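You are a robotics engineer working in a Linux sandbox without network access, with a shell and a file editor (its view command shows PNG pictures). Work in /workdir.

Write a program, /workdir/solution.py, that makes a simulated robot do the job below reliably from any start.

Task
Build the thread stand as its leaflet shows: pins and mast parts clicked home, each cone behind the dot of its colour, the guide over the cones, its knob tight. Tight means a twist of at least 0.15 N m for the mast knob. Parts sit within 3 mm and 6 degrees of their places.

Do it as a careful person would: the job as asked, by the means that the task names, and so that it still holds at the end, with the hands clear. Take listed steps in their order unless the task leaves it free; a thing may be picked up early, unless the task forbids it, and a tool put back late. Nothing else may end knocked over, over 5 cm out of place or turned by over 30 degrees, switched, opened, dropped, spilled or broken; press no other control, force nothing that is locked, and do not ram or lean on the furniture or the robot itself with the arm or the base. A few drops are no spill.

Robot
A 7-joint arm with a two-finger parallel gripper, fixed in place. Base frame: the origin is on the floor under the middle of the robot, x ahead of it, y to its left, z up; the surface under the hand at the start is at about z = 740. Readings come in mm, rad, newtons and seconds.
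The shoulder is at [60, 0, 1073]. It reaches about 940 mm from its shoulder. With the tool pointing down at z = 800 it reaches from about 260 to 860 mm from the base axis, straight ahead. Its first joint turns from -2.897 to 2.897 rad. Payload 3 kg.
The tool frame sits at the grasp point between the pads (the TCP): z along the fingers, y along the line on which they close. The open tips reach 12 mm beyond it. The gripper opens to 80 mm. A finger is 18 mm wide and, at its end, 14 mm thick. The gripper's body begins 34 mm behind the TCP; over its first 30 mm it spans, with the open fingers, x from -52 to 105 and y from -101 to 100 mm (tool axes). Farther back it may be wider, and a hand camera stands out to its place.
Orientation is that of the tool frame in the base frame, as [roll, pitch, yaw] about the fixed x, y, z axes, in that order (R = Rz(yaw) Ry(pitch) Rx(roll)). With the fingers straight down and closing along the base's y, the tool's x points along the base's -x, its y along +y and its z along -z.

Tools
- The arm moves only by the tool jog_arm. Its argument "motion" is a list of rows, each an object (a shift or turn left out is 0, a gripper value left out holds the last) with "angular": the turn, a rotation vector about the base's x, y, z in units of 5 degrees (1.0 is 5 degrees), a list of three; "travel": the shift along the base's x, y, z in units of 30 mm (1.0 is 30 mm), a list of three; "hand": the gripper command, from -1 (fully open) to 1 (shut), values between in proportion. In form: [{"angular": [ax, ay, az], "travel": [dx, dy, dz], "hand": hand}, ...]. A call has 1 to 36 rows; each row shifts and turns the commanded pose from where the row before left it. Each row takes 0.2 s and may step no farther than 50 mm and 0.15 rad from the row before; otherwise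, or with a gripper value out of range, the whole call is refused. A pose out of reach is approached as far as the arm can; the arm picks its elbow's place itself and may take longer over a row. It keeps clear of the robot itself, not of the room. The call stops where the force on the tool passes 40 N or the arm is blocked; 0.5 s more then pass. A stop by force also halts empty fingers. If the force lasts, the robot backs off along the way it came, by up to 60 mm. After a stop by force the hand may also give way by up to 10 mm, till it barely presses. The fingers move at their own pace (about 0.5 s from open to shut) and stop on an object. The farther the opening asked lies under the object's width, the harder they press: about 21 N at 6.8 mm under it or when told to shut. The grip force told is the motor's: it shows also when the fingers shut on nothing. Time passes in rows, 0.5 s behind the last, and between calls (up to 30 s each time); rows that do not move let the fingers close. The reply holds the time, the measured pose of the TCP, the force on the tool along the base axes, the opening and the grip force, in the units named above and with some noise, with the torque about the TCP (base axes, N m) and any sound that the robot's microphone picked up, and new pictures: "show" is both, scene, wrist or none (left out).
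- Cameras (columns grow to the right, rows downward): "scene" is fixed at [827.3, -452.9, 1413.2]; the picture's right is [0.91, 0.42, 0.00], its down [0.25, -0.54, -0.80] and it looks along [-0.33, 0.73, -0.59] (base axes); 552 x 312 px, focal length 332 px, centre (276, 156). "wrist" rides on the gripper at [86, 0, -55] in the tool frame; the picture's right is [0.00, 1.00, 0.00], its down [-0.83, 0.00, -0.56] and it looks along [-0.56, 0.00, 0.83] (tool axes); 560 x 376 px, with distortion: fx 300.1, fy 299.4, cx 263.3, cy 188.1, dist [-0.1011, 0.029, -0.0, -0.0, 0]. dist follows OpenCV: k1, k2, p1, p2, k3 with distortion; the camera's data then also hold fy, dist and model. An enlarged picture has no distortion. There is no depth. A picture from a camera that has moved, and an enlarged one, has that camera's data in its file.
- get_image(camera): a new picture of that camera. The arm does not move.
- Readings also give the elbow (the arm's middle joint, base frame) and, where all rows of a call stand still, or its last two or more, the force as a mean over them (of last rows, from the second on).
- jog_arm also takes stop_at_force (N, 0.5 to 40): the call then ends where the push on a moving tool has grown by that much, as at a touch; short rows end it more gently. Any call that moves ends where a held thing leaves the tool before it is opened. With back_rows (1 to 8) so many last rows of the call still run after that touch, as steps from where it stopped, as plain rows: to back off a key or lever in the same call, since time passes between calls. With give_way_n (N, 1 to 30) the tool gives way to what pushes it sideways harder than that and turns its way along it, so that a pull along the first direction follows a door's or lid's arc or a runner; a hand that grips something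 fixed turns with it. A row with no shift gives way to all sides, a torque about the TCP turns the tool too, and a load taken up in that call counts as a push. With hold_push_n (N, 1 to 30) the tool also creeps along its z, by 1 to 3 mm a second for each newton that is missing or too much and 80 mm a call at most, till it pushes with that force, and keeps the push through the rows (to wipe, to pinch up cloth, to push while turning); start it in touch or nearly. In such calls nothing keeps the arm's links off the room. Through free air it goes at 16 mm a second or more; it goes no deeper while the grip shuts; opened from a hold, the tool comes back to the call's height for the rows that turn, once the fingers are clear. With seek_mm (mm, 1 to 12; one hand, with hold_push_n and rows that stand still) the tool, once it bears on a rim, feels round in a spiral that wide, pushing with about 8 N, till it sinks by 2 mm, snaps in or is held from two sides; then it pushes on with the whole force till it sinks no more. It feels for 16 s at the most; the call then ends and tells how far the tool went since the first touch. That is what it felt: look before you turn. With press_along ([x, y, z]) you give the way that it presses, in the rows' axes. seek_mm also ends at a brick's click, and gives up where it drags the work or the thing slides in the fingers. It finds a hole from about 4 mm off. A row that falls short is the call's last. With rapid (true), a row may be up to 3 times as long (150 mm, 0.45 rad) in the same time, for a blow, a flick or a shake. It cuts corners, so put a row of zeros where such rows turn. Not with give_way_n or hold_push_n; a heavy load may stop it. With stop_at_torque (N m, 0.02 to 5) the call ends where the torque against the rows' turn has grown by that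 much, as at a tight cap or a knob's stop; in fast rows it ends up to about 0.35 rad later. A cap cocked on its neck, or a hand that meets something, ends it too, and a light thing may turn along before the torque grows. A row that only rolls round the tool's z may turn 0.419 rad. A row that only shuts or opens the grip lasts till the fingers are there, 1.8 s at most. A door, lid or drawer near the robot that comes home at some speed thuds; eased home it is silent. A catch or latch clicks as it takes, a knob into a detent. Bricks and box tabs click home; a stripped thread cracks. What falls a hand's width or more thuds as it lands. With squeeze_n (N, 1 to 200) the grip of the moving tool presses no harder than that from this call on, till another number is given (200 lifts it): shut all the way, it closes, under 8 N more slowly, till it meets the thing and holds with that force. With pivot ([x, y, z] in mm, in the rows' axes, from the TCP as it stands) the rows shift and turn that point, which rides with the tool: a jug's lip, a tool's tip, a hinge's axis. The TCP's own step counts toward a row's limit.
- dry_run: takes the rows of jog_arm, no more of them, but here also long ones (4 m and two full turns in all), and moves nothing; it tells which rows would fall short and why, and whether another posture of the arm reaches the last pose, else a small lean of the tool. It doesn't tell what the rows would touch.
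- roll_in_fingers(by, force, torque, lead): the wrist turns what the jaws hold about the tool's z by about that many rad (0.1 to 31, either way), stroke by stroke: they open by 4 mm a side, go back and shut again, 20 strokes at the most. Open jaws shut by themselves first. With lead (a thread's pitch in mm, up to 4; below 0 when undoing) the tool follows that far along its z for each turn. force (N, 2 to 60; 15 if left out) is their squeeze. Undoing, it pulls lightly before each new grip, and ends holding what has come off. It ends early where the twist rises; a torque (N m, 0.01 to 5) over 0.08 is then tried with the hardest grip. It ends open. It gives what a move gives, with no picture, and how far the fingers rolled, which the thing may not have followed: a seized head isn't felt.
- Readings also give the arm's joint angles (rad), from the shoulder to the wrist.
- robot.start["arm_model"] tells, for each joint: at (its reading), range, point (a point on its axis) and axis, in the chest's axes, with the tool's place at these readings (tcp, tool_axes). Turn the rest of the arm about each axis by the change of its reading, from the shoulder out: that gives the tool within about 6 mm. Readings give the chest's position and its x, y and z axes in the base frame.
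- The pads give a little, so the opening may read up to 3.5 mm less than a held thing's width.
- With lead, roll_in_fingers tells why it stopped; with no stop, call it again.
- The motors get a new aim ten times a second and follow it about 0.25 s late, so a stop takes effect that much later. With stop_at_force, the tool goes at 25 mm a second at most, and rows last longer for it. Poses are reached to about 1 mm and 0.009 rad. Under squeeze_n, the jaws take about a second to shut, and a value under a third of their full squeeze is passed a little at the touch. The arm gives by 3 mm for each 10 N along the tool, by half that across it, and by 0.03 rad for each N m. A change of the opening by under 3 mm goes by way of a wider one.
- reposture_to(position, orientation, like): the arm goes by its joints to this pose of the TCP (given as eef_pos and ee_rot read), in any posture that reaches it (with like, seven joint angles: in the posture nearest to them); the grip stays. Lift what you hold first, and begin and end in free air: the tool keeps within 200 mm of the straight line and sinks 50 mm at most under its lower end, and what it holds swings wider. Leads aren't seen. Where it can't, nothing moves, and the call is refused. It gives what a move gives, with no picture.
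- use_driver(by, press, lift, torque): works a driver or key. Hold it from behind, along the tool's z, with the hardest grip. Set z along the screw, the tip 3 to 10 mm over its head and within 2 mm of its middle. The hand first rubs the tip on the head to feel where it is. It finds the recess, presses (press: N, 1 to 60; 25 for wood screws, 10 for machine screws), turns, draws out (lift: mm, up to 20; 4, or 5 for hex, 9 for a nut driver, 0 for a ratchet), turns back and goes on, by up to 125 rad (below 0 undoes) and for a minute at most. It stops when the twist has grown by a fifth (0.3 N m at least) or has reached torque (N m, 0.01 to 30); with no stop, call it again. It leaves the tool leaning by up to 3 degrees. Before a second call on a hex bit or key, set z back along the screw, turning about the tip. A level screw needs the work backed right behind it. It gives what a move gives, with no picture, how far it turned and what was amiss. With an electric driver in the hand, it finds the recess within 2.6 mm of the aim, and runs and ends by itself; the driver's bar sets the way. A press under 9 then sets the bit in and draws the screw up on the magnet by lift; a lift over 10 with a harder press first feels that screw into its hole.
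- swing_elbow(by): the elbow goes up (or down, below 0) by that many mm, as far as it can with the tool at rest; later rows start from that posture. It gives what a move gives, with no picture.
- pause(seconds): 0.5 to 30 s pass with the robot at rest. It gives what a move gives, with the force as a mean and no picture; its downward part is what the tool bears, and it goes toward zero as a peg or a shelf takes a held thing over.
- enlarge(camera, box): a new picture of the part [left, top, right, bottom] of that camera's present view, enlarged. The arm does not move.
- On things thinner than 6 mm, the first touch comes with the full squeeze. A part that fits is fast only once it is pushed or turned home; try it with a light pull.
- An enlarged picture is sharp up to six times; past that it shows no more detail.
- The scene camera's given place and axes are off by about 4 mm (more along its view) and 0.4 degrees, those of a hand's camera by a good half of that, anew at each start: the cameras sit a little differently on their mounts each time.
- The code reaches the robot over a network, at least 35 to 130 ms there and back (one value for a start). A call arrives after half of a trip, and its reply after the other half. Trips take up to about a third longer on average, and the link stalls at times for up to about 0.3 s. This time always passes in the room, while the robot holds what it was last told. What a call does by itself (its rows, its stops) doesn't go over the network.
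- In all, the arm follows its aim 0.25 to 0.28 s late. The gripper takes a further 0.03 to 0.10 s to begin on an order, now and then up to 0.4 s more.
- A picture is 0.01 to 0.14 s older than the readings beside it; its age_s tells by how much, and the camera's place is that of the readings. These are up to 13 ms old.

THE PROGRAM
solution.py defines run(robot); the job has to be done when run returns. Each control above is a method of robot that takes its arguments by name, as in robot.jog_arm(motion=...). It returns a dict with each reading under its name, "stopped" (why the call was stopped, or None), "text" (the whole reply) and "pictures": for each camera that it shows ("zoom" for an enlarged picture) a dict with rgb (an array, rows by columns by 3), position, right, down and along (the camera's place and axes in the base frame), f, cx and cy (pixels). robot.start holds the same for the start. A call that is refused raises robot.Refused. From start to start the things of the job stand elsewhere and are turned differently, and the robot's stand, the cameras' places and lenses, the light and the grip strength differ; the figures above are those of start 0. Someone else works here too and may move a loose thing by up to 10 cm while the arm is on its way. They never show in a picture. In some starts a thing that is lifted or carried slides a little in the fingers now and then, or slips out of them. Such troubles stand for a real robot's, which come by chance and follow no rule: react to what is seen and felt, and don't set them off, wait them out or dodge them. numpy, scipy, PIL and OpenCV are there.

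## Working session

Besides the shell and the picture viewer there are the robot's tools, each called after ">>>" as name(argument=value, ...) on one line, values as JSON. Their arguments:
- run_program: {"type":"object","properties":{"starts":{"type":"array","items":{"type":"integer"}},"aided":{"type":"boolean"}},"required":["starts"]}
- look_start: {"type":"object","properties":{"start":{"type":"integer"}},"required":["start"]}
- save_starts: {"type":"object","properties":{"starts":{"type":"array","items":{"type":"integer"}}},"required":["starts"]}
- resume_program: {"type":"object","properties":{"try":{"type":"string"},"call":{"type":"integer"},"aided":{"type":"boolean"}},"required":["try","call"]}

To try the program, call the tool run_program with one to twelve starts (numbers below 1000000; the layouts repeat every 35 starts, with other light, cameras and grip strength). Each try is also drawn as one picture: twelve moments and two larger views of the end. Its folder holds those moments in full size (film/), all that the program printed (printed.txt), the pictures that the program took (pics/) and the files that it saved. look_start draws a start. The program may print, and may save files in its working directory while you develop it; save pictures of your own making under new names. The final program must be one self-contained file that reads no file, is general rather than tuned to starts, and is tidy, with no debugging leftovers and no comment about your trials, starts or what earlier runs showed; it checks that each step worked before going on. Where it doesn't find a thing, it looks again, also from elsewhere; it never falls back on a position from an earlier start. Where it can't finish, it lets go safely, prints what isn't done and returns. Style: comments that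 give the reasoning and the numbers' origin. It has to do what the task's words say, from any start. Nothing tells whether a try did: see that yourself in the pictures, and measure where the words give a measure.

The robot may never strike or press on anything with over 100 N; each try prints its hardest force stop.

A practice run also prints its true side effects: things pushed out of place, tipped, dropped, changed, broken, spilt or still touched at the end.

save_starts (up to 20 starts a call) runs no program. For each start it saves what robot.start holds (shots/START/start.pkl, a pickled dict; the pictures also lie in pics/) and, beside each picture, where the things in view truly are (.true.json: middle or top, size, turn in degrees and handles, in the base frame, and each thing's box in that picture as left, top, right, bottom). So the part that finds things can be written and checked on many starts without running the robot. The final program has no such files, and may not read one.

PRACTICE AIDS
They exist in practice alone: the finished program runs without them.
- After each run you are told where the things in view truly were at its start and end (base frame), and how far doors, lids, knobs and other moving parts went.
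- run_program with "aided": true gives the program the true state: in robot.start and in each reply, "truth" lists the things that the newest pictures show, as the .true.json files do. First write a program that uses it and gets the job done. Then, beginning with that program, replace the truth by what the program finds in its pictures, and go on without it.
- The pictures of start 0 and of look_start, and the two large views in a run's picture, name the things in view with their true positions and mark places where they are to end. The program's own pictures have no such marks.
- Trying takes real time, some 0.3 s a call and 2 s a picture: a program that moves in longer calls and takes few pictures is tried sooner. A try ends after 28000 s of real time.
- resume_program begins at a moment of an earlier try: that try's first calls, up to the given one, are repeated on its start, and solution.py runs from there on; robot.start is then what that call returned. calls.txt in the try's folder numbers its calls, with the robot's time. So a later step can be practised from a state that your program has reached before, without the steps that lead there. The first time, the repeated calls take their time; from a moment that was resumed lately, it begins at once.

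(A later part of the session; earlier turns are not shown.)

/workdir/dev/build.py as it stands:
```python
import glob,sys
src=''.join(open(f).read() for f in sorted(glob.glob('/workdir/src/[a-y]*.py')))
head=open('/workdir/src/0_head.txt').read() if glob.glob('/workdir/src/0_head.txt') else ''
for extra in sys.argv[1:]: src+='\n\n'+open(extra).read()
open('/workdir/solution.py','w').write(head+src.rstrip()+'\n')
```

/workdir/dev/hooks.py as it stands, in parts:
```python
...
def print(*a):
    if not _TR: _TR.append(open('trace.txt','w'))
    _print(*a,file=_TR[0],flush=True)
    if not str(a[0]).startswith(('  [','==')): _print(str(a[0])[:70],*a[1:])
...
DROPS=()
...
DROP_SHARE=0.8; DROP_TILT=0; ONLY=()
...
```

View /workdir/pics/a.png

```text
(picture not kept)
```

```bash
cd /workdir; grep -B7 -A1 "doesn't go over" runs/029_start3[23]/trace.txt | cut -d/ -f2- | sed 's/trace.txt//' | cut -c8-190 | grep -v " plan "; grep -B8 -A12 "on the rim" runs/029_start3[01]/trace.txt | cut -d/ -f2- | sed 's/trace.txt//'| cut -c8-170 | grep -v " plan "
```

```text
rt32/-  [647 849s] locate 181 CAP 1 q0.75 [-403.2   50.   -22.4] d [-0.6  0.   0.3] tilt 34.0
rt32/-  [647 849s] locate 182 CAP 2 q0.75 [-402.7   50.   -21.7] d [ 0.3 -0.3  0.7] tilt 34.4
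rt32/-  [657 860s] held 184 q28/48 foot [ 3.6  0.1 13.8] d [ 0.   0.  -1.6] turn 0.2 w30.7
rt32/-  [663 868s] held 185 q53/66 foot [ 3.9  0.  13.3] d [ 0.3 -0.1 -0.5] turn 2.1 w30.5
rt32/-  [663 868s] target 186 PIN [-0.6  0.3  0. ] q0.67
rt32/-  [670 874s] ! jog_arm stopped in row 3: the force on the tool changed by as much as was asked; the commanded pose now lies on the row's line, as far along as the tool got  at [
rt32/:cap: it doesn't go over its pin
rt32/-  [676 880s] held 187 q11/61 foot [ 2.4 -0.  10.9] d [-1.5 -0.  -2.4] turn 0.1 w29.8
rt32/-  [676 880s] target 188 PIN [ 0.8 -0.8 -0. ] q0.67
rt32/-  [681 885s] ! jog_arm stopped in row 2: the force on the tool changed by as much as was asked; the commanded pose now lies on the row's line, as far along as the tool got  at [
rt32/:cap: it doesn't go over its pin
rt32/-  [691 897s] held 189 q50/57 foot [ 2.3  0.  10.8] d [-0.1  0.  -0.1] turn 0.1 w29.8
rt32/-  [691 897s] target 190 PIN [-0.8  0.4  0. ] q0.52
rt32/-  [696 902s] ! jog_arm stopped in row 2: the force on the tool changed by as much as was asked; the commanded pose now lies on the row's line, as far along as the tool got  at [
rt32/:cap: it doesn't go over its pin

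rt33/-  [537 816s] held 167 q30/61 foot [ 0.1 -0.1 13.9] d [ 0.3 -0.6 -0.8] turn 1.3 w30.8
rt33/-  [541 821s] held 168 q40/69 foot [ 0.1  0.1 14.4] d [-0.   0.2  0.5] turn 0.1 w30.8
rt33/-  [541 821s] target 169 PIN [-0.6  0.5  0. ] q0.26
rt33/-  [553 832s] held 170 q68/69 foot [ 0.1  0.3 14.5] d [-0.   0.1  0.1] turn 0.2 w30.8
rt33/-  [553 832s] target 171 PIN [-0.5  0.2  0. ] q0.25
rt33/-  [558 837s] ! jog_arm stopped in row 3: the force on the tool changed by as much as was asked; the commanded pose now lies on the row's line, as far along as the tool got  at [
rt33/:cap: it doesn't go over its pin
rt33/-  [564 843s] held 172 q67/68 foot [-0.   0.  14.5] d [-0.1 -0.3 -0. ] turn 0.4 w30.8
rt30/-  [591 809s] locate 199 MAST 2 q0.70 [238.3   4.1 -16.4] d [-0.1 -0.2  0. ] tilt 0.0
rt30/-  [603 823s] held 201 q86/88 foot [ -1.8   0.  104.6] d [-1.1 -0.5  0.3] turn 0.6 w16.8
rt30/-  [607 828s] held 202 q89/92 foot [ -1.8  -0.  104.8] d [ 0.  -0.1  0.2] turn 0.1 w16.8
rt30/-  [607 828s] target 203 PLATE [0.3 0.2 0. ] q0.60
rt30/-  [611 831s] held 204 q87/90 foot [ -2.3   0.1 104.7] d [-0.5  0.1 -0.1] turn 0.3 w16.8
rt30/-  [611 831s] target 205 PLATE [0.3 0.2 0. ] q0.62
rt30/-  [621 843s] press 4 {}  foot [-2.3 49.4  2.8] F [-1.1  0.8  4.5] 
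rt30/:black mast: it stands on the rim
rt30/-  [627 847s] held 206 q88/90 foot [ -2.1  -0.4 104.9] d [ 0.2 -0.5  0.1] turn 0.2 w16.8
rt30/-  [627 847s] target 207 PLATE [-0.2 -0.2 -0. ] q0.60
rt30/-  [631 850s] held 208 q86/88 foot [ -1.8  -0.1 104.9] d [0.3 0.2 0. ] turn 0.2 w16.8
rt30/-  [631 850s] target 209 PLATE [ 0.2  0.  -0. ] q0.66
rt30/-  [641 862s] press 4 {}  foot [-1.8 49.4  2.9] F [-0.8  0.4  2.3] 
rt30/-  [642 862s] ! jog_arm stopped in row 12: it sank and bears again, or is held from two sides; the commanded pose is now the measured one heard: snap at [568.
rt30/-  [642 865s] press 8 {'rows': 36, 'seek_mm': 4} {'snap'} foot [ -1.6  48.9 -14.6] F [-0.2 -0.1  0.4] stopped in row 12: it sank and bears again, or is held f
rt30/-  [643 867s] press 16 {} {'snap'} foot [ -1.6  49.1 -14.6] F [-4.6 -3.5 15.5] 
rt30/-== 17 mast extension None cpu 157 ['217', '171']
rt30/-  [648 875s] locate 211 EXTENSION 1 q0.75 [308.3   3.6 -19.4] d [-0.1 -0.2  0. ] tilt 0.0

rt31/-  [80 124s] locate 24 PIN 2 q0.88 [253.1  75.7 -21.7] d [-0. -0. -0.] tilt 0.0
rt31/-  [90 136s] held 26 q86/88 foot [  8.7  -0.3 101.8] d [-0.  -1.  -0.1] turn 0.1 w8.4
rt31/-  [94 139s] held 27 q79/84 foot [  8.4  -1.  101.9] d [-0.3 -0.7  0.1] turn 0.3 w8.4
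rt31/-  [94 139s] target 28 PLATE [0.1 0.5 0. ] q0.70
rt31/-  [98 142s] held 29 q81/82 foot [  8.4  -0.9 102. ] d [0.  0.2 0.1] turn 0.0 w8.4
rt31/-  [98 142s] target 30 PLATE [ 0.1 -0.2 -0. ] q0.78
rt31/-  [108 153s] press 4 {}  foot [-29.7   1.3   0.3] F [-1. -1.  4.] 
rt31/:pin: it stands on the rim
rt31/-  [114 157s] held 31 q80/84 foot [  7.9  -0.9 101.4] d [-0.5 -0.  -0.6] turn 0.2 w8.4
rt31/-  [114 157s] target 32 PLATE [-0.1 -0.   0. ] q0.73
rt31/-  [118 160s] held 33 q82/82 foot [  8.2  -0.8 101.9] d [0.3 0.1 0.5] turn 0.1 w8.4
rt31/-  [118 160s] target 34 PLATE [ 0.2  0.1 -0. ] q0.77
rt31/-  [121 165s] press 4 {}  foot [-29.5   1.1  -5. ] F [ 0.1 -0.1  3.1] 
rt31/-  [122 165s] ! jog_arm stopped in row 36: it sank and bears again, or is held from two sides; the commanded pose is now the measured one heard: snap at [429.
rt31/-  [122 173s] press 8 {'rows': 36, 'seek_mm': 4} {'snap'} foot [-30.3   0.1 -15. ] F [-0.1  0.7 -0.1] stopped in row 36: it sank and bears again, or is held f
rt31/-  [123 175s] press 14 {} {'snap'} foot [-29.6   2.5 -16.3] F [-0.5 -1.2 13.9] 
rt31/-== 2 pin None cpu 79 ['220', '167']
rt31/-  [128 185s] locate 36 PIN 1 q0.77 [303.2  76.  -21.7] d [ 0.3 -0.1 -0. ] tilt 0.0
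```

```bash
cd /workdir; for f in runs/0{19,20,21,24,27,29}_start*/trace.txt; do [ -f $f ] || continue; grep -q "DEV DROP" $f && continue; awk -v f=$(echo $f | cut -d/ -f2) '/ held | locate /{last=$0} /left the (tool|fingers)/ && !/^  \[/ {w=1; msg=substr($0,1,50); l=last} w && /discover/ {print f, msg; print "      ", substr(l,1,110); print "      ", substr($0,1,110); w=0}' $f; done
```

```text
024_start11 pin: it has left the fingers
         [127 179s] held 35 q81/84 foot [ -0.7  -0.9 106.6] d [-0.6 -1.2  3.6] turn 0.3 w0.0 TRUE [ 1.1 -0.8 36.1] 0 
         [139 195s] discover 36 pin True 1/1 [(301, 72, 35, 0)] [65, 57, 39, 39] 34s
024_start14 pin: stopped in row 8: the held thing left the too
       pin: stopped in row 8: the held thing left the tool; the commanded pose is now the measured one
         [190 262s] discover 51 pin True 1/1 [(247, 229, -26, 90)] [56, 30, 29, 24] 51s
024_start14 cone holder: stopped in row 5: the held thing left
       cone holder: stopped in row 5: the held thing left the tool; the commanded pose is now the measured one
         [360 566s] discover 135 cone holder True 1/1 [(423, -88, -9, 10)] [54, 54, 27, 24] 13s
024_start14 cone: stopped in row 5: the held thing left the to
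       cone: stopped in row 5: the held thing left the tool; the commanded pose is now the measured one
         [549 840s] discover 192 cone True 1/1 [(-234, 59, 15, 0)] [56, 56, 30, 30] 12s
024_start14 cone: stopped in row 7: the held thing left the to
       cone: stopped in row 7: the held thing left the tool; the commanded pose is now the measured one
         [586 903s] discover 200 cone True 1/1 [(-264, -2, -3, 94)] [69, 37, 25, 22] 17s
024_start15 cone: stopped in row 11: the held thing left the t
       cone: stopped in row 11: the held thing left the tool; the commanded pose is now the measured one
         [464 623s] discover 124 cone True 1/1 [(-235, 42, 11, 0)] [79, 79, 35, 35] 17s
024_start16 pin: stopped in row 7: the held thing left the too
       pin: stopped in row 7: the held thing left the tool; the commanded pose is now the measured one
         [195 273s] discover 61 pin True 1/1 [(311, 72, -5, 90)] [70, 56, 55, 54] 56s
024_start17 cone holder: it has left the fingers
         [362 478s] ! jog_arm stopped in row 1: the held thing left the tool; the commanded pose is now the measured 
         [374 498s] discover 111 cone holder True 1/1 [(202, -146, -5, 0)] [64, 64, 23, 20] 20s
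024_start18 cone: stopped in row 4: the held thing left the to
       cone: stopped in row 4: the held thing left the tool; the commanded pose is now the measured one
         [343 483s] discover 101 cone True 1/1 [(-236, -26, 17, 0)] [62, 62, 31, 31] 27s
027_start26 cone holder: stopped in row 15: the held thing lef
       cone holder: stopped in row 15: the held thing left the tool; the commanded pose is now the measured one
         [295 436s] discover 96 cone holder True 1/1 [(170, -54, -6, 0)] [66, 66, 39, 36] 16s
029_start28 pin: it has left the fingers
         [58 97s] held 13 q68/77 foot [ -0.2   0.2 123.8] d [-0.  -0.5 21.1] turn 0.2 w0.1
         [70 112s] discover 14 pin True 1/1 [(200, 74, 44, 0)] [67, 54, 45, 34] 39s
029_start28 cone: it has left the fingers
         [520 732s] held 182 q10/44 foot [ 0.4  0.6 80.4] d [ 0.1  0.5 32.9] turn 0.1 w0.0
         [532 748s] discover 183 cone True 1/1 [(-330, -4, 19, 0)] [76, 76, 34, 34] 19s
029_start32 cap: stopped in row 13: the held thing left the to
       cap: stopped in row 13: the held thing left the tool; the commanded pose is now the measured one
         [596 771s] discover 167 cap True 1/1 [(-300, -95, -16, 0)] [72, 72, 41, 40] 38s
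```

```bash
cd /workdir; rm -rf runs/02[2-5]_start*/pics runs/01*_start*/pics; cp -r src /tmp/src_029; cat > /tmp/h1.py <<'E'
ONLY=(0,1,2,3); DROPS=(0,1,2,3); DROP_TILT=0; DROP_SHARE=0.9; CPU_LIMIT=480
E
python3 dev/build.py dev/hooks.py /tmp/h1.py
```

```text
(no output)
```

>>> run_program(starts=[20,21,22,23,25,27,30,34], aided=true)

```text
start 20: the program ran to its end; ended at 560 s after 334 calls; force stops 0; side effects: none; picture: runs/030_start20/film.png
truly, at the start (base frame, mm): cone holder middle [842.0, 178.0, 757.0], turned -142.0 degrees; yellow thread cone middle [342.0, 354.0, 786.0], turned -45.0 degrees; spool cap middle [327.0, 558.0, 753.0], turned 11.0 degrees; cone holder middle [623.0, -25.0, 766.0], turned 20.0 degrees; green thread cone middle [339.0, 477.0, 786.0], turned -45.0 degrees; spool cap middle [262.0, 493.0, 755.0], turned 132.0 degrees; cone holder middle [793.0, -115.0, 763.0], turned 50.0 degrees; red thread cone middle [394.0, 397.0, 786.0], turned 43.0 degrees; spool cap middle [260.0, 255.0, 755.0], turned 16.0 degrees; cone holder middle [884.0, -23.0, 763.0], turned 42.0 degrees; blue thread cone middle [279.0, 417.0, 786.0], turned -45.0 degrees; spool cap middle [198.0, 531.0, 746.0], turned -108.0 degrees; thread guide middle [432.0, 111.0, 756.0], turned -45.0 degrees; spool pin middle [719.0, 115.0, 810.0], turned -45.0 degrees; spool pin middle [754.0, 80.0, 810.0], turned -45.0 degrees; spool pin middle [790.0, 45.0, 810.0], turned -45.0 degrees
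truly, at the end (base frame, mm): cone holder middle [842.0, 178.0, 757.0], turned -142.0 degrees; yellow thread cone middle [342.0, 354.0, 786.0], turned -45.0 degrees; cone holder middle [654.0, -97.0, 766.0], turned 22.0 degrees; green thread cone middle [339.0, 477.0, 786.0], turned -45.0 degrees; spool cap middle [262.0, 493.0, 755.0], turned 132.0 degrees; cone holder middle [793.0, -115.0, 763.0], turned 50.0 degrees; red thread cone middle [394.0, 397.0, 786.0], turned 43.0 degrees; spool cap middle [260.0, 255.0, 755.0], turned 16.0 degrees; cone holder middle [884.0, -23.0, 763.0], turned 42.0 degrees; blue thread cone middle [279.0, 417.0, 786.0], turned -45.0 degrees; spool cap middle [198.0, 531.0, 746.0], turned -108.0 degrees; thread guide middle [432.0, 111.0, 756.0], turned -45.0 degrees; spool pin middle [455.0, 274.0, 817.0], turned 23.0 degrees; spool pin middle [502.0, 227.0, 816.0], turned -21.0 degrees; spool pin middle [549.0, 180.0, 817.0], turned 26.0 degrees; spool pin middle [595.0, 134.0, 816.0], turned -28.0 degrees
pin: the held thing left the tool
pin: the held thing left the tool
pin: the held thing left the tool
pin: it stands on the rim
pin: the held thing left the tool
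The thread stand is built.

start 21: the program ran to its end; ended at 364 s after 242 calls; force stops 0; side effects: none; picture: runs/030_start21/film.png
truly, at the start (base frame, mm): cone holder middle [607.0, -6.0, 766.0], turned 83.0 degrees; yellow thread cone middle [307.0, 530.0, 786.0], turned -45.0 degrees; spool cap middle [144.0, 577.0, 755.0], turned 125.0 degrees; cone holder middle [807.0, 344.0, 757.0], turned -166.0 degrees; green thread cone middle [303.0, 654.0, 786.0], turned -45.0 degrees; spool cap middle [227.0, 361.0, 753.0], turned 70.0 degrees; cone holder middle [680.0, 112.0, 766.0], turned 93.0 degrees; red thread cone middle [367.0, 590.0, 786.0], turned -45.0 degrees; spool cap middle [369.0, 731.0, 746.0], turned 76.0 degrees; cone holder middle [918.0, 161.0, 757.0], turned 164.0 degrees; blue thread cone middle [244.0, 581.0, 786.0], turned -177.0 degrees; spool cap middle [196.0, 500.0, 755.0], turned 104.0 degrees; thread guide middle [373.0, 237.0, 756.0], turned 148.0 degrees; spool pin middle [684.0, 292.0, 810.0], turned -45.0 degrees; spool pin middle [719.0, 257.0, 810.0], turned -45.0 degrees; spool pin middle [754.0, 221.0, 810.0], turned -45.0 degrees
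truly, at the end (base frame, mm): cone holder middle [607.0, -6.0, 766.0], turned 83.0 degrees; yellow thread cone middle [307.0, 530.0, 786.0], turned -45.0 degrees; spool cap middle [144.0, 577.0, 755.0], turned 125.0 degrees; cone holder middle [807.0, 344.0, 757.0], turned -166.0 degrees; green thread cone middle [303.0, 654.0, 786.0], turned -45.0 degrees; spool cap middle [227.0, 361.0, 752.0], turned 69.0 degrees; cone holder middle [680.0, 112.0, 766.0], turned 94.0 degrees; red thread cone middle [367.0, 590.0, 786.0], turned -45.0 degrees; spool cap middle [369.0, 731.0, 746.0], turned 76.0 degrees; cone holder middle [918.0, 161.0, 757.0], turned 164.0 degrees; blue thread cone middle [244.0, 581.0, 786.0], turned -177.0 degrees; spool cap middle [196.0, 500.0, 755.0], turned 104.0 degrees; thread guide middle [373.0, 237.0, 756.0], turned 149.0 degrees; spool pin middle [513.0, 357.0, 816.0], turned -21.0 degrees; spool pin middle [560.0, 310.0, 816.0], turned -24.0 degrees; black mast middle [666.0, 218.0, 819.0], turned -45.0 degrees
pin: the held thing left the tool
pin: the held thing left the tool
pin: the held thing left the tool
pin: the held thing left the tool
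The thread stand is built.

start 22: the program ran to its end; ended at 497 s after 286 calls; force stops 3, the hardest at 40 N; side effects: none; picture: runs/030_start22/film.png
truly, at the start (base frame, mm): cone holder middle [772.0, -58.0, 764.0], turned 128.0 degrees; yellow thread cone middle [387.0, 455.0, 786.0], turned 80.0 degrees; spool cap middle [537.0, 499.0, 751.0], turned 154.0 degrees; cone holder middle [697.0, 76.0, 766.0], turned 134.0 degrees; green thread cone middle [374.0, 583.0, 786.0], turned -45.0 degrees; spool cap middle [545.0, 649.0, 746.0], turned 106.0 degrees; cone holder middle [823.0, -7.0, 764.0], turned 27.0 degrees; red thread cone middle [438.0, 520.0, 786.0], turned -45.0 degrees; spool cap middle [269.0, 333.0, 755.0], turned 163.0 degrees; cone holder middle [671.0, 152.0, 766.0], turned -53.0 degrees; blue thread cone middle [314.0, 523.0, 786.0], turned -45.0 degrees; spool cap middle [238.0, 610.0, 746.0], turned 138.0 degrees; thread guide middle [468.0, 217.0, 756.0], turned -45.0 degrees; spool pin middle [754.0, 221.0, 810.0], turned -45.0 degrees; spool pin middle [790.0, 186.0, 810.0], turned -45.0 degrees; spool pin middle [825.0, 151.0, 810.0], turned -45.0 degrees
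truly, at the end (base frame, mm): cone holder middle [773.0, -58.0, 764.0], turned 128.0 degrees; yellow thread cone middle [387.0, 455.0, 786.0], turned 80.0 degrees; spool cap middle [538.0, 499.0, 751.0], turned 154.0 degrees; cone holder middle [697.0, 76.0, 766.0], turned 134.0 degrees; green thread cone middle [374.0, 583.0, 786.0], turned -45.0 degrees; spool cap middle [545.0, 649.0, 746.0], turned 106.0 degrees; cone holder middle [824.0, -7.0, 764.0], turned 26.0 degrees; red thread cone middle [438.0, 520.0, 786.0], turned -45.0 degrees; spool cap middle [269.0, 333.0, 755.0], turned 163.0 degrees; cone holder middle [671.0, 152.0, 766.0], turned -53.0 degrees; blue thread cone middle [314.0, 523.0, 786.0], turned -45.0 degrees; spool cap middle [238.0, 610.0, 746.0], turned 138.0 degrees; thread guide middle [468.0, 217.0, 756.0], turned -45.0 degrees; spool pin middle [490.0, 380.0, 817.0], turned 10.0 degrees; spool pin middle [536.0, 333.0, 817.0], turned -23.0 degrees; spool pin middle [584.0, 287.0, 816.0], turned -31.0 degrees
 the tool
pin: the held thing left the tool
pin: it is not where it was
CRASH Traceback (most recent call last):
  File "solution.py", line 2424, in run
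    try: _run(_Robot(robot))
         ~~~~^^^^^^^^^^^^^^^
  File "solution.py", line 2280, in run
    job.build()
    ~~~~~~~~~^^
  File "solution.py", line 2418, in _b
    for k in ONLY: self.fit(self.steps[k])
                   ~~~~~~~~^^^^^^^^^^^^^^^
  File "solution.py", line 2384, in _f
                                                                                                                                                                                   ~~~~^^^^^^^^^^^
  File "solution.py", line 2114, in fit
    if not self.persist(step.part, attempt, 14):
           ~~~~~~~~~~~~^^^^^^^^^^^^^^^^^^^^^^^^
  File "solution.py", line 2072, in persist
    self.recover(part)
    ~~~~~~~~~~~~^^^^^^
  File "solution.py", line 2063, in recover
    bench.hunt(part)
    ~~~~~~~~~~^^^^^^
  File "solution.py", line 1673, in hunt
    self.inspect(thing)
    ~~~~~~~~~~~~^^^^^^^
  File "solution.py", line 1521, in inspect
    self.go_see(carry(thing.T, thing.shape.core), 270, 64, [thing.middle - view.eye for view in views])
    ~~~~~~~~~~~^^^^^^^^^^^^^^^^^^^^^^^^^^^^^^^^^^^^^^^^^^^^^^^^^^^^^^^^^^^^^^^^^^^^^^^^^^^^^^^^^^^^^^^^
  File "solution.py", line 1488, in go_see
    return self.travel(T, opening)
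           ~~~~~~~~~~~^^^^^^^^^^^^
  File "solution.py", line 1466, in travel
    self.arm.move(*way, opening=opening, step=step if len(way) == 1 else 45.0)
    ~~~~~~~~~~~~~^^^^^^^^^^^^^^^^^^^^^^^^^^^^^^^^^^^^^^^^^^^^^^^^^^^^^^^^^^^^^
  File "solution.py", line 678, in move
    stopped = self.follow(poses, **options)
  File "solution.py", line 669, in follow
    if self.jog(rows[first:first + 36], **options)["stopped"]:
       ~~~~~~~~^^^^^^^^^^^^^^^^^^^^^^^^^^^^^^^^^^^
  File "solution.py", line 2411, in _j
    return _jog(self,rows,**k)
  File "solution.py", line 650, in jog
    return self.note(self.robot.jog_arm(motion=rows, **options))
                     ~~~~~~~~~~~~~~~~~~^^^^^^^^^^^^^^^^^^^^^^^^
  File "solution.py", line 2373, in g
    if _time.process_time()>CPU_LIMIT: raise RuntimeError('dev cpu limit')
                                       ^^^^^^^^^^^^^^^^^^^^^^^^^^^^^^^^^^^
RuntimeError: dev cpu limit

start 23: the program ran to its end; ended at 669 s after 352 calls; force stops 0; side effects: none; picture: runs/030_start23/film.png
truly, at the start (base frame, mm): cone holder middle [783.0, 366.0, 757.0], turned -163.0 degrees; yellow thread cone middle [286.0, 552.0, 786.0], turned -156.0 degrees; spool cap middle [66.0, 521.0, 752.0], turned 106.0 degrees; cone holder middle [756.0, 126.0, 762.0], turned 99.0 degrees; green thread cone middle [268.0, 689.0, 786.0], turned -45.0 degrees; spool cap middle [369.0, 217.0, 752.0], turned 31.0 degrees; cone holder middle [482.0, 194.0, 766.0], turned -122.0 degrees; red thread cone middle [332.0, 626.0, 786.0], turned -45.0 degrees; spool cap middle [134.0, 429.0, 746.0], turned 139.0 degrees; cone holder middle [620.0, 70.0, 766.0], turned -61.0 degrees; blue thread cone middle [208.0, 629.0, 786.0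], turned -45.0 degrees; spool cap middle [237.0, 315.0, 746.0], turned -96.0 degrees; thread guide middle [362.0, 324.0, 756.0], turned -45.0 degrees; spool pin middle [648.0, 328.0, 810.0], turned -45.0 degrees; spool pin middle [684.0, 292.0, 810.0], turned -45.0 degrees; spool pin middle [719.0, 257.0, 810.0], turned -45.0 degrees
truly, at the end (base frame, mm): cone holder middle [783.0, 366.0, 757.0], turned -163.0 degrees; yellow thread cone middle [286.0, 552.0, 786.0], turned -156.0 degrees; spool cap middle [66.0, 521.0, 752.0], turned 105.0 degrees; green thread cone middle [268.0, 689.0, 786.0], turned -45.0 degrees; spool cap middle [368.0, 217.0, 752.0], turned 31.0 degrees; cone holder middle [482.0, 194.0, 766.0], turned -122.0 degrees; red thread cone middle [332.0, 626.0, 786.0], turned -45.0 degrees; spool cap middle [134.0, 429.0, 746.0], turned 139.0 degrees; blue thread cone middle [208.0, 629.0, 786.0], turned -45.0 degrees; spool cap middle [237.0, 315.0, 746.0], turned -96.0 degrees; thread guide middle [362.0, 324.0, 756.0], turned -45.0 degrees; spool pin middle [384.0, 486.0, 816.0], turned -10.0 degrees; spool pin middle [430.0, 439.0, 816.0], turned -147.0 degrees; spool pin middle [476.0, 393.0, 817.0], turned -22.0 degrees; spool pin middle [1243.0, 416.0, 744.0], turned -158.0 degrees; black mast middle [631.0, 253.0, 819.0], turned -45.0 degrees
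try: _run(_Robot(robot))
         ~~~~^^^^^^^^^^^^^^^
  File "solution.py", line 2280, in run
    job.build()
    ~~~~~~~~~^^
  File "solution.py", line 2418, in _b
    for k in ONLY: self.fit(self.steps[k])
                   ~~~~~~~~^^^^^^^^^^^^^^^
  File "solution.py", line 2384, in _f
                                                                                                                                                                                   ~~~~^^^^^^^^^^^
  File "solution.py", line 2114, in fit
    if not self.persist(step.part, attempt, 14):
           ~~~~~~~~~~~~^^^^^^^^^^^^^^^^^^^^^^^^
  File "solution.py", line 2073, in persist
    if attempt():
       ~~~~~~~^^
  File "solution.py", line 2094, in attempt
    thing, seat, grasp = self.choose(step)
                         ~~~~~~~~~~~^^^^^^
  File "solution.py", line 1759, in choose
    bench.hunt(step.part)
    ~~~~~~~~~~^^^^^^^^^^^
  File "solution.py", line 1664, in hunt
    self.take_stock(self.overview(dip=72 - 8 * (self.vain % 3)), self.spots(), [part], fallen=True)
                    ~~~~~~~~~~~~~^^^^^^^^^^^^^^^^^^^^^^^^^^^^^^
  File "solution.py", line 1550, in overview
    self.go_see(carry(self.frame, [(x, y, -20)]), 400, dip)
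    ~~~~~~~~~~~^^^^^^^^^^^^^^^^^^^^^^^^^^^^^^^^^^^^^^^^^^^^
  File "solution.py", line 1488, in go_see
    return self.travel(T, opening)
           ~~~~~~~~~~~^^^^^^^^^^^^
  File "solution.py", line 1466, in travel
    self.arm.move(*way, opening=opening, step=step if len(way) == 1 else 45.0)
    ~~~~~~~~~~~~~^^^^^^^^^^^^^^^^^^^^^^^^^^^^^^^^^^^^^^^^^^^^^^^^^^^^^^^^^^^^^
  File "solution.py", line 678, in move
    stopped = self.follow(poses, **options)
  File "solution.py", line 669, in follow
    if self.jog(rows[first:first + 36], **options)["stopped"]:
       ~~~~~~~~^^^^^^^^^^^^^^^^^^^^^^^^^^^^^^^^^^^
  File "solution.py", line 2411, in _j
    return _jog(self,rows,**k)
  File "solution.py", line 650, in jog
    return self.note(self.robot.jog_arm(motion=rows, **options))
                     ~~~~~~~~~~~~~~~~~~^^^^^^^^^^^^^^^^^^^^^^^^
  File "solution.py", line 2373, in g
    if _time.process_time()>CPU_LIMIT: raise RuntimeError('dev cpu limit')
                                       ^^^^^^^^^^^^^^^^^^^^^^^^^^^^^^^^^^^
RuntimeError: dev cpu limit

start 25: the program ran to its end; ended at 407 s after 258 calls; force stops 0; side effects: none; picture: runs/030_start25/film.png
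truly, at the start (base frame, mm): cone holder middle [747.0, 339.0, 757.0], turned -36.0 degrees; yellow thread cone middle [236.0, 530.0, 786.0], turned -45.0 degrees; spool cap middle [88.0, 571.0, 755.0], turned -86.0 degrees; cone holder middle [771.0, 137.0, 762.0], turned 110.0 degrees; green thread cone middle [233.0, 677.0, 786.0], turned 87.0 degrees; spool cap middle [208.0, 458.0, 755.0], turned 126.0 degrees; cone holder middle [658.0, 57.0, 766.0], turned 153.0 degrees; red thread cone middle [296.0, 590.0, 786.0], turned -45.0 degrees; spool cap middle [170.0, 391.0, 755.0], turned -125.0 degrees; cone holder middle [614.0, -7.0, 763.0], turned 11.0 degrees; blue thread cone middle [192.0, 596.0, 786.0], turned 92.0 degrees; spool cap middle [194.0, 735.0, 751.0], turned 149.0 degrees; thread guide middle [326.0, 288.0, 756.0], turned -45.0 degrees; spool pin middle [613.0, 292.0, 810.0], turned -45.0 degrees; spool pin middle [648.0, 257.0, 810.0], turned -45.0 degrees; spool pin middle [684.0, 221.0, 810.0], turned -45.0 degrees
truly, at the end (base frame, mm): cone holder middle [747.0, 339.0, 757.0], turned -36.0 degrees; yellow thread cone middle [236.0, 530.0, 786.0], turned -45.0 degrees; spool cap middle [88.0, 571.0, 755.0], turned -86.0 degrees; cone holder middle [771.0, 137.0, 762.0], turned 111.0 degrees; green thread cone middle [233.0, 677.0, 786.0], turned 87.0 degrees; spool cap middle [208.0, 458.0, 755.0], turned 126.0 degrees; cone holder middle [658.0, 57.0, 766.0], turned 152.0 degrees; red thread cone middle [296.0, 590.0, 786.0], turned -45.0 degrees; spool cap middle [170.0, 391.0, 755.0], turned -125.0 degrees; cone holder middle [614.0, -7.0, 763.0], turned 10.0 degrees; blue thread cone middle [192.0, 596.0, 786.0], turned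 92.0 degrees; spool cap middle [194.0, 736.0, 751.0], turned 149.0 degrees; thread guide middle [326.0, 288.0, 756.0], turned -45.0 degrees; spool pin middle [349.0, 451.0, 817.0], turned -16.0 degrees; spool pin middle [395.0, 404.0, 816.0], turned -24.0 degrees; spool pin middle [442.0, 357.0, 816.0], turned -22.0 degrees
pin: the held thing left the tool
pin: the held thing left the tool
pin: the held thing left the tool
pin: the held thing left the tool
The thread stand is built.

start 27: the program ran to its end; ended at 860 s after 350 calls; force stops 0; side effects: none; picture: runs/030_start27/film.png
truly, at the start (base frame, mm): cone holder middle [704.0, -430.0, 757.0], turned -112.0 degrees; yellow thread cone middle [492.0, 58.0, 786.0], turned -90.0 degrees; spool cap middle [642.0, 11.0, 746.0], turned -6.0 degrees; cone holder middle [464.0, -417.0, 766.0], turned 2.0 degrees; green thread cone middle [577.0, 148.0, 786.0], turned -90.0 degrees; spool cap middle [302.0, -218.0, 746.0], turned 27.0 degrees; cone holder middle [463.0, -533.0, 766.0], turned 37.0 degrees; red thread cone middle [577.0, 58.0, 786.0], turned -90.0 degrees; spool cap middle [627.0, -50.0, 753.0], turned 89.0 degrees; cone holder middle [307.0, -559.0, 763.0], turned 103.0 degrees; blue thread cone middle [492.0, 148.0, 786.0], turned -90.0 degrees; spool cap middle [540.0, 227.0, 753.0], turned 24.0 degrees; thread guide middle [385.0, -177.0, 756.0], turned -90.0 degrees; spool pin middle [590.0, -377.0, 810.0], turned -90.0 degrees; spool pin middle [590.0, -427.0, 810.0], turned -90.0 degrees; spool pin middle [590.0, -477.0, 810.0], turned -90.0 degrees
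truly, at the end (base frame, mm): cone holder middle [704.0, -430.0, 757.0], turned -112.0 degrees; yellow thread cone middle [492.0, 58.0, 786.0], turned -90.0 degrees; spool cap middle [642.0, 11.0, 746.0], turned -6.0 degrees; cone holder middle [464.0, -417.0, 766.0], turned 2.0 degrees; green thread cone middle [577.0, 148.0, 786.0], turned -90.0 degrees; spool cap middle [302.0, -218.0, 746.0], turned 27.0 degrees; cone holder middle [463.0, -533.0, 766.0], turned 37.0 degrees; red thread cone middle [577.0, 58.0, 786.0], turned -90.0 degrees; spool cap middle [628.0, -50.0, 753.0], turned 90.0 degrees; cone holder middle [307.0, -559.0, 763.0], turned 103.0 degrees; blue thread cone middle [492.0, 148.0, 786.0], turned -90.0 degrees; thread guide middle [385.0, -177.0, 756.0], turned -90.0 degrees; spool pin middle [515.0, -78.0, 817.0], turned -25.0 degrees; spool pin middle [515.0, -144.0, 817.0], turned -76.0 degrees; spool pin middle [533.0, -453.0, 775.0], turned 140.0 degrees; spool pin middle [516.0, -210.0, 816.0], turned -56.0 degrees
n: none is found that can be taken
CRASH Traceback (most recent call last):
  File "solution.py", line 2424, in run
    try: _run(_Robot(robot))
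         ~~~~^^^^^^^^^^^^^^^
  File "solution.py", line 2280, in run
    job.build()
    ~~~~~~~~~^^
  File "solution.py", line 2418, in _b
    for k in ONLY: self.fit(self.steps[k])
                   ~~~~~~~~^^^^^^^^^^^^^^^
  File "solution.py", line 2384, in _f
                                                                                                                                                                                   ~~~~^^^^^^^^^^^
  File "solution.py", line 2114, in fit
    if not self.persist(step.part, attempt, 14):
           ~~~~~~~~~~~~^^^^^^^^^^^^^^^^^^^^^^^^
  File "solution.py", line 2073, in persist
    if attempt():
       ~~~~~~~^^
  File "solution.py", line 2094, in attempt
    thing, seat, grasp = self.choose(step)
                         ~~~~~~~~~~~^^^^^^
  File "solution.py", line 1758, in choose
    bench.inspect(thing)
    ~~~~~~~~~~~~~^^^^^^^
  File "solution.py", line 1521, in inspect
    self.go_see(carry(thing.T, thing.shape.core), 270, 64, [thing.middle - view.eye for view in views])
    ~~~~~~~~~~~^^^^^^^^^^^^^^^^^^^^^^^^^^^^^^^^^^^^^^^^^^^^^^^^^^^^^^^^^^^^^^^^^^^^^^^^^^^^^^^^^^^^^^^^
  File "solution.py", line 1488, in go_see
    return self.travel(T, opening)
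           ~~~~~~~~~~~^^^^^^^^^^^^
  File "solution.py", line 1466, in travel
    self.arm.move(*way, opening=opening, step=step if len(way) == 1 else 45.0)
    ~~~~~~~~~~~~~^^^^^^^^^^^^^^^^^^^^^^^^^^^^^^^^^^^^^^^^^^^^^^^^^^^^^^^^^^^^^
  File "solution.py", line 678, in move
    stopped = self.follow(poses, **options)
  File "solution.py", line 669, in follow
    if self.jog(rows[first:first + 36], **options)["stopped"]:
       ~~~~~~~~^^^^^^^^^^^^^^^^^^^^^^^^^^^^^^^^^^^
  File "solution.py", line 2411, in _j
    return _jog(self,rows,**k)
  File "solution.py", line 650, in jog
    return self.note(self.robot.jog_arm(motion=rows, **options))
                     ~~~~~~~~~~~~~~~~~~^^^^^^^^^^^^^^^^^^^^^^^^
  File "solution.py", line 2373, in g
    if _time.process_time()>CPU_LIMIT: raise RuntimeError('dev cpu limit')
                                       ^^^^^^^^^^^^^^^^^^^^^^^^^^^^^^^^^^^
RuntimeError: dev cpu limit

start 30: the program ran to its end; ended at 620 s after 361 calls; force stops 0; side effects: none; picture: runs/030_start30/film.png
truly, at the start (base frame, mm): cone holder middle [733.0, -165.0, 757.0], turned -124.0 degrees; yellow thread cone middle [492.0, 408.0, 786.0], turned -90.0 degrees; spool cap middle [502.0, 354.0, 755.0], turned 85.0 degrees; cone holder middle [495.0, -287.0, 757.0], turned -66.0 degrees; green thread cone middle [577.0, 498.0, 786.0], turned -90.0 degrees; spool cap middle [318.0, 402.0, 753.0], turned 92.0 degrees; cone holder middle [327.0, -8.0, 766.0], turned -146.0 degrees; red thread cone middle [577.0, 408.0, 786.0], turned -90.0 degrees; spool cap middle [506.0, 591.0, 746.0], turned -44.0 degrees; cone holder middle [447.0, -126.0, 766.0], turned -119.0 degrees; blue thread cone middle [508.0, 487.0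, 786.0], turned 148.0 degrees; spool cap middle [728.0, 434.0, 746.0], turned -70.0 degrees; thread guide middle [382.0, 157.0, 756.0], turned -104.0 degrees; spool pin middle [590.0, -27.0, 810.0], turned -90.0 degrees; spool pin middle [590.0, -77.0, 810.0], turned -90.0 degrees; spool pin middle [590.0, -127.0, 810.0], turned -90.0 degrees
truly, at the end (base frame, mm): cone holder middle [733.0, -165.0, 757.0], turned -124.0 degrees; yellow thread cone middle [492.0, 408.0, 786.0], turned -90.0 degrees; spool cap middle [502.0, 354.0, 755.0], turned 85.0 degrees; cone holder middle [495.0, -287.0, 757.0], turned -66.0 degrees; green thread cone middle [577.0, 498.0, 786.0], turned -90.0 degrees; spool cap middle [317.0, 402.0, 753.0], turned 91.0 degrees; cone holder middle [327.0, -8.0, 766.0], turned -146.0 degrees; red thread cone middle [577.0, 408.0, 786.0], turned -90.0 degrees; spool cap middle [506.0, 591.0, 746.0], turned -44.0 degrees; cone holder middle [447.0, -126.0, 766.0], turned -119.0 degrees; blue thread cone middle [508.0, 487.0, 786.0], turned 148.0 degrees; spool cap middle [728.0, 434.0, 746.0], turned -70.0 degrees; thread guide middle [382.0, 157.0, 756.0], turned -104.0 degrees; spool pin middle [515.0, 272.0, 816.0], turned -49.0 degrees; spool pin middle [515.0, 206.0, 817.0], turned -53.0 degrees; spool pin middle [389.0, -145.0, 754.0], turned 1.0 degrees
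pin: the held thing left the tool
pin: it didn't click
pin: it didn't click
pin: the held thing left the tool
pin: the held thing left the tool
pin: it can't be taken where it is
pin: it can't be taken where it is
pin: no free way
pin: no free way
pin: no free way
pin: no free way
pin: no free way
pin: no free way
pin: no free way
pin: no free way
pin: no free way
pin: no free way
pin: no free way
pin: no free way
pin: no free way
pin: no free way
Not done: the pin could not be seated. Still to be fitted: pin, cone h
pin: no free way
pin: no free way
pin: no free way

start 34: the program ran to its end; ended at 586 s after 327 calls; force stops 0; side effects: none; picture: runs/030_start34/film.png
truly, at the start (base frame, mm): cone holder middle [749.0, -361.0, 757.0], turned 19.0 degrees; yellow thread cone middle [642.0, 320.0, 786.0], turned -21.0 degrees; spool cap middle [767.0, 501.0, 755.0], turned -178.0 degrees; cone holder middle [571.0, -287.0, 764.0], turned 129.0 degrees; green thread cone middle [727.0, 448.0, 786.0], turned -90.0 degrees; spool cap middle [453.0, 337.0, 746.0], turned 141.0 degrees; cone holder middle [465.0, -91.0, 765.0], turned -78.0 degrees; red thread cone middle [733.0, 340.0, 786.0], turned -101.0 degrees; spool cap middle [466.0, 516.0, 752.0], turned 70.0 degrees; cone holder middle [461.0, -195.0, 763.0], turned -86.0 degrees; blue thread cone middle [628.0, 458.0, 786.0], turned -163.0 degrees; spool cap middle [462.0, 231.0, 751.0], turned 164.0 degrees; thread guide middle [535.0, 123.0, 756.0], turned -90.0 degrees; spool pin middle [740.0, -77.0, 810.0], turned -90.0 degrees; spool pin middle [740.0, -127.0, 810.0], turned -90.0 degrees; spool pin middle [740.0, -177.0, 810.0], turned -90.0 degrees
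truly, at the end (base frame, mm): cone holder middle [749.0, -361.0, 757.0], turned 19.0 degrees; yellow thread cone middle [642.0, 320.0, 786.0], turned -21.0 degrees; spool cap middle [767.0, 501.0, 755.0], turned -178.0 degrees; cone holder middle [571.0, -287.0, 764.0], turned 128.0 degrees; green thread cone middle [727.0, 448.0, 786.0], turned -90.0 degrees; spool cap middle [453.0, 337.0, 746.0], turned 141.0 degrees; cone holder middle [465.0, -91.0, 764.0], turned -78.0 degrees; red thread cone middle [733.0, 340.0, 786.0], turned -101.0 degrees; spool cap middle [465.0, 516.0, 752.0], turned 70.0 degrees; cone holder middle [461.0, -195.0, 763.0], turned -86.0 degrees; blue thread cone middle [628.0, 458.0, 786.0], turned -163.0 degrees; spool cap middle [462.0, 231.0, 751.0], turned 164.0 degrees; thread guide middle [535.0, 123.0, 756.0], turned -90.0 degrees; spool pin middle [665.0, 222.0, 816.0], turned -58.0 degrees; spool pin middle [665.0, 155.0, 817.0], turned -95.0 degrees; spool pin middle [665.0, 90.0, 816.0], turned -59.0 degrees
pin: the held thing left the tool
pin: the held thing left the tool
pin: the held thing left the tool
pin: the held thing left the tool
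The thread stand is built.
```

```bash
cd /workdir; ls; ls runs | tail -12; wc -l src/*; diff -r src /tmp/src_029 && echo same
```

```text
dev
pics
runs
shots
solution.py
src
start0
029_start34
029_start43
029_start44
029_start45
030_start20
030_start21
030_start22
030_start23
030_start25
030_start27
030_start30
030_start34
    13 src/0_head.txt
   183 src/a_geom.py
    75 src/b_parts.py
   273 src/c_view.py
   238 src/d_arm.py
   115 src/e_plate.py
    94 src/f_world.py
   262 src/g_find.py
   176 src/h_plan.py
   244 src/j_bench.py
   612 src/k_job.py
  2285 total
same
```

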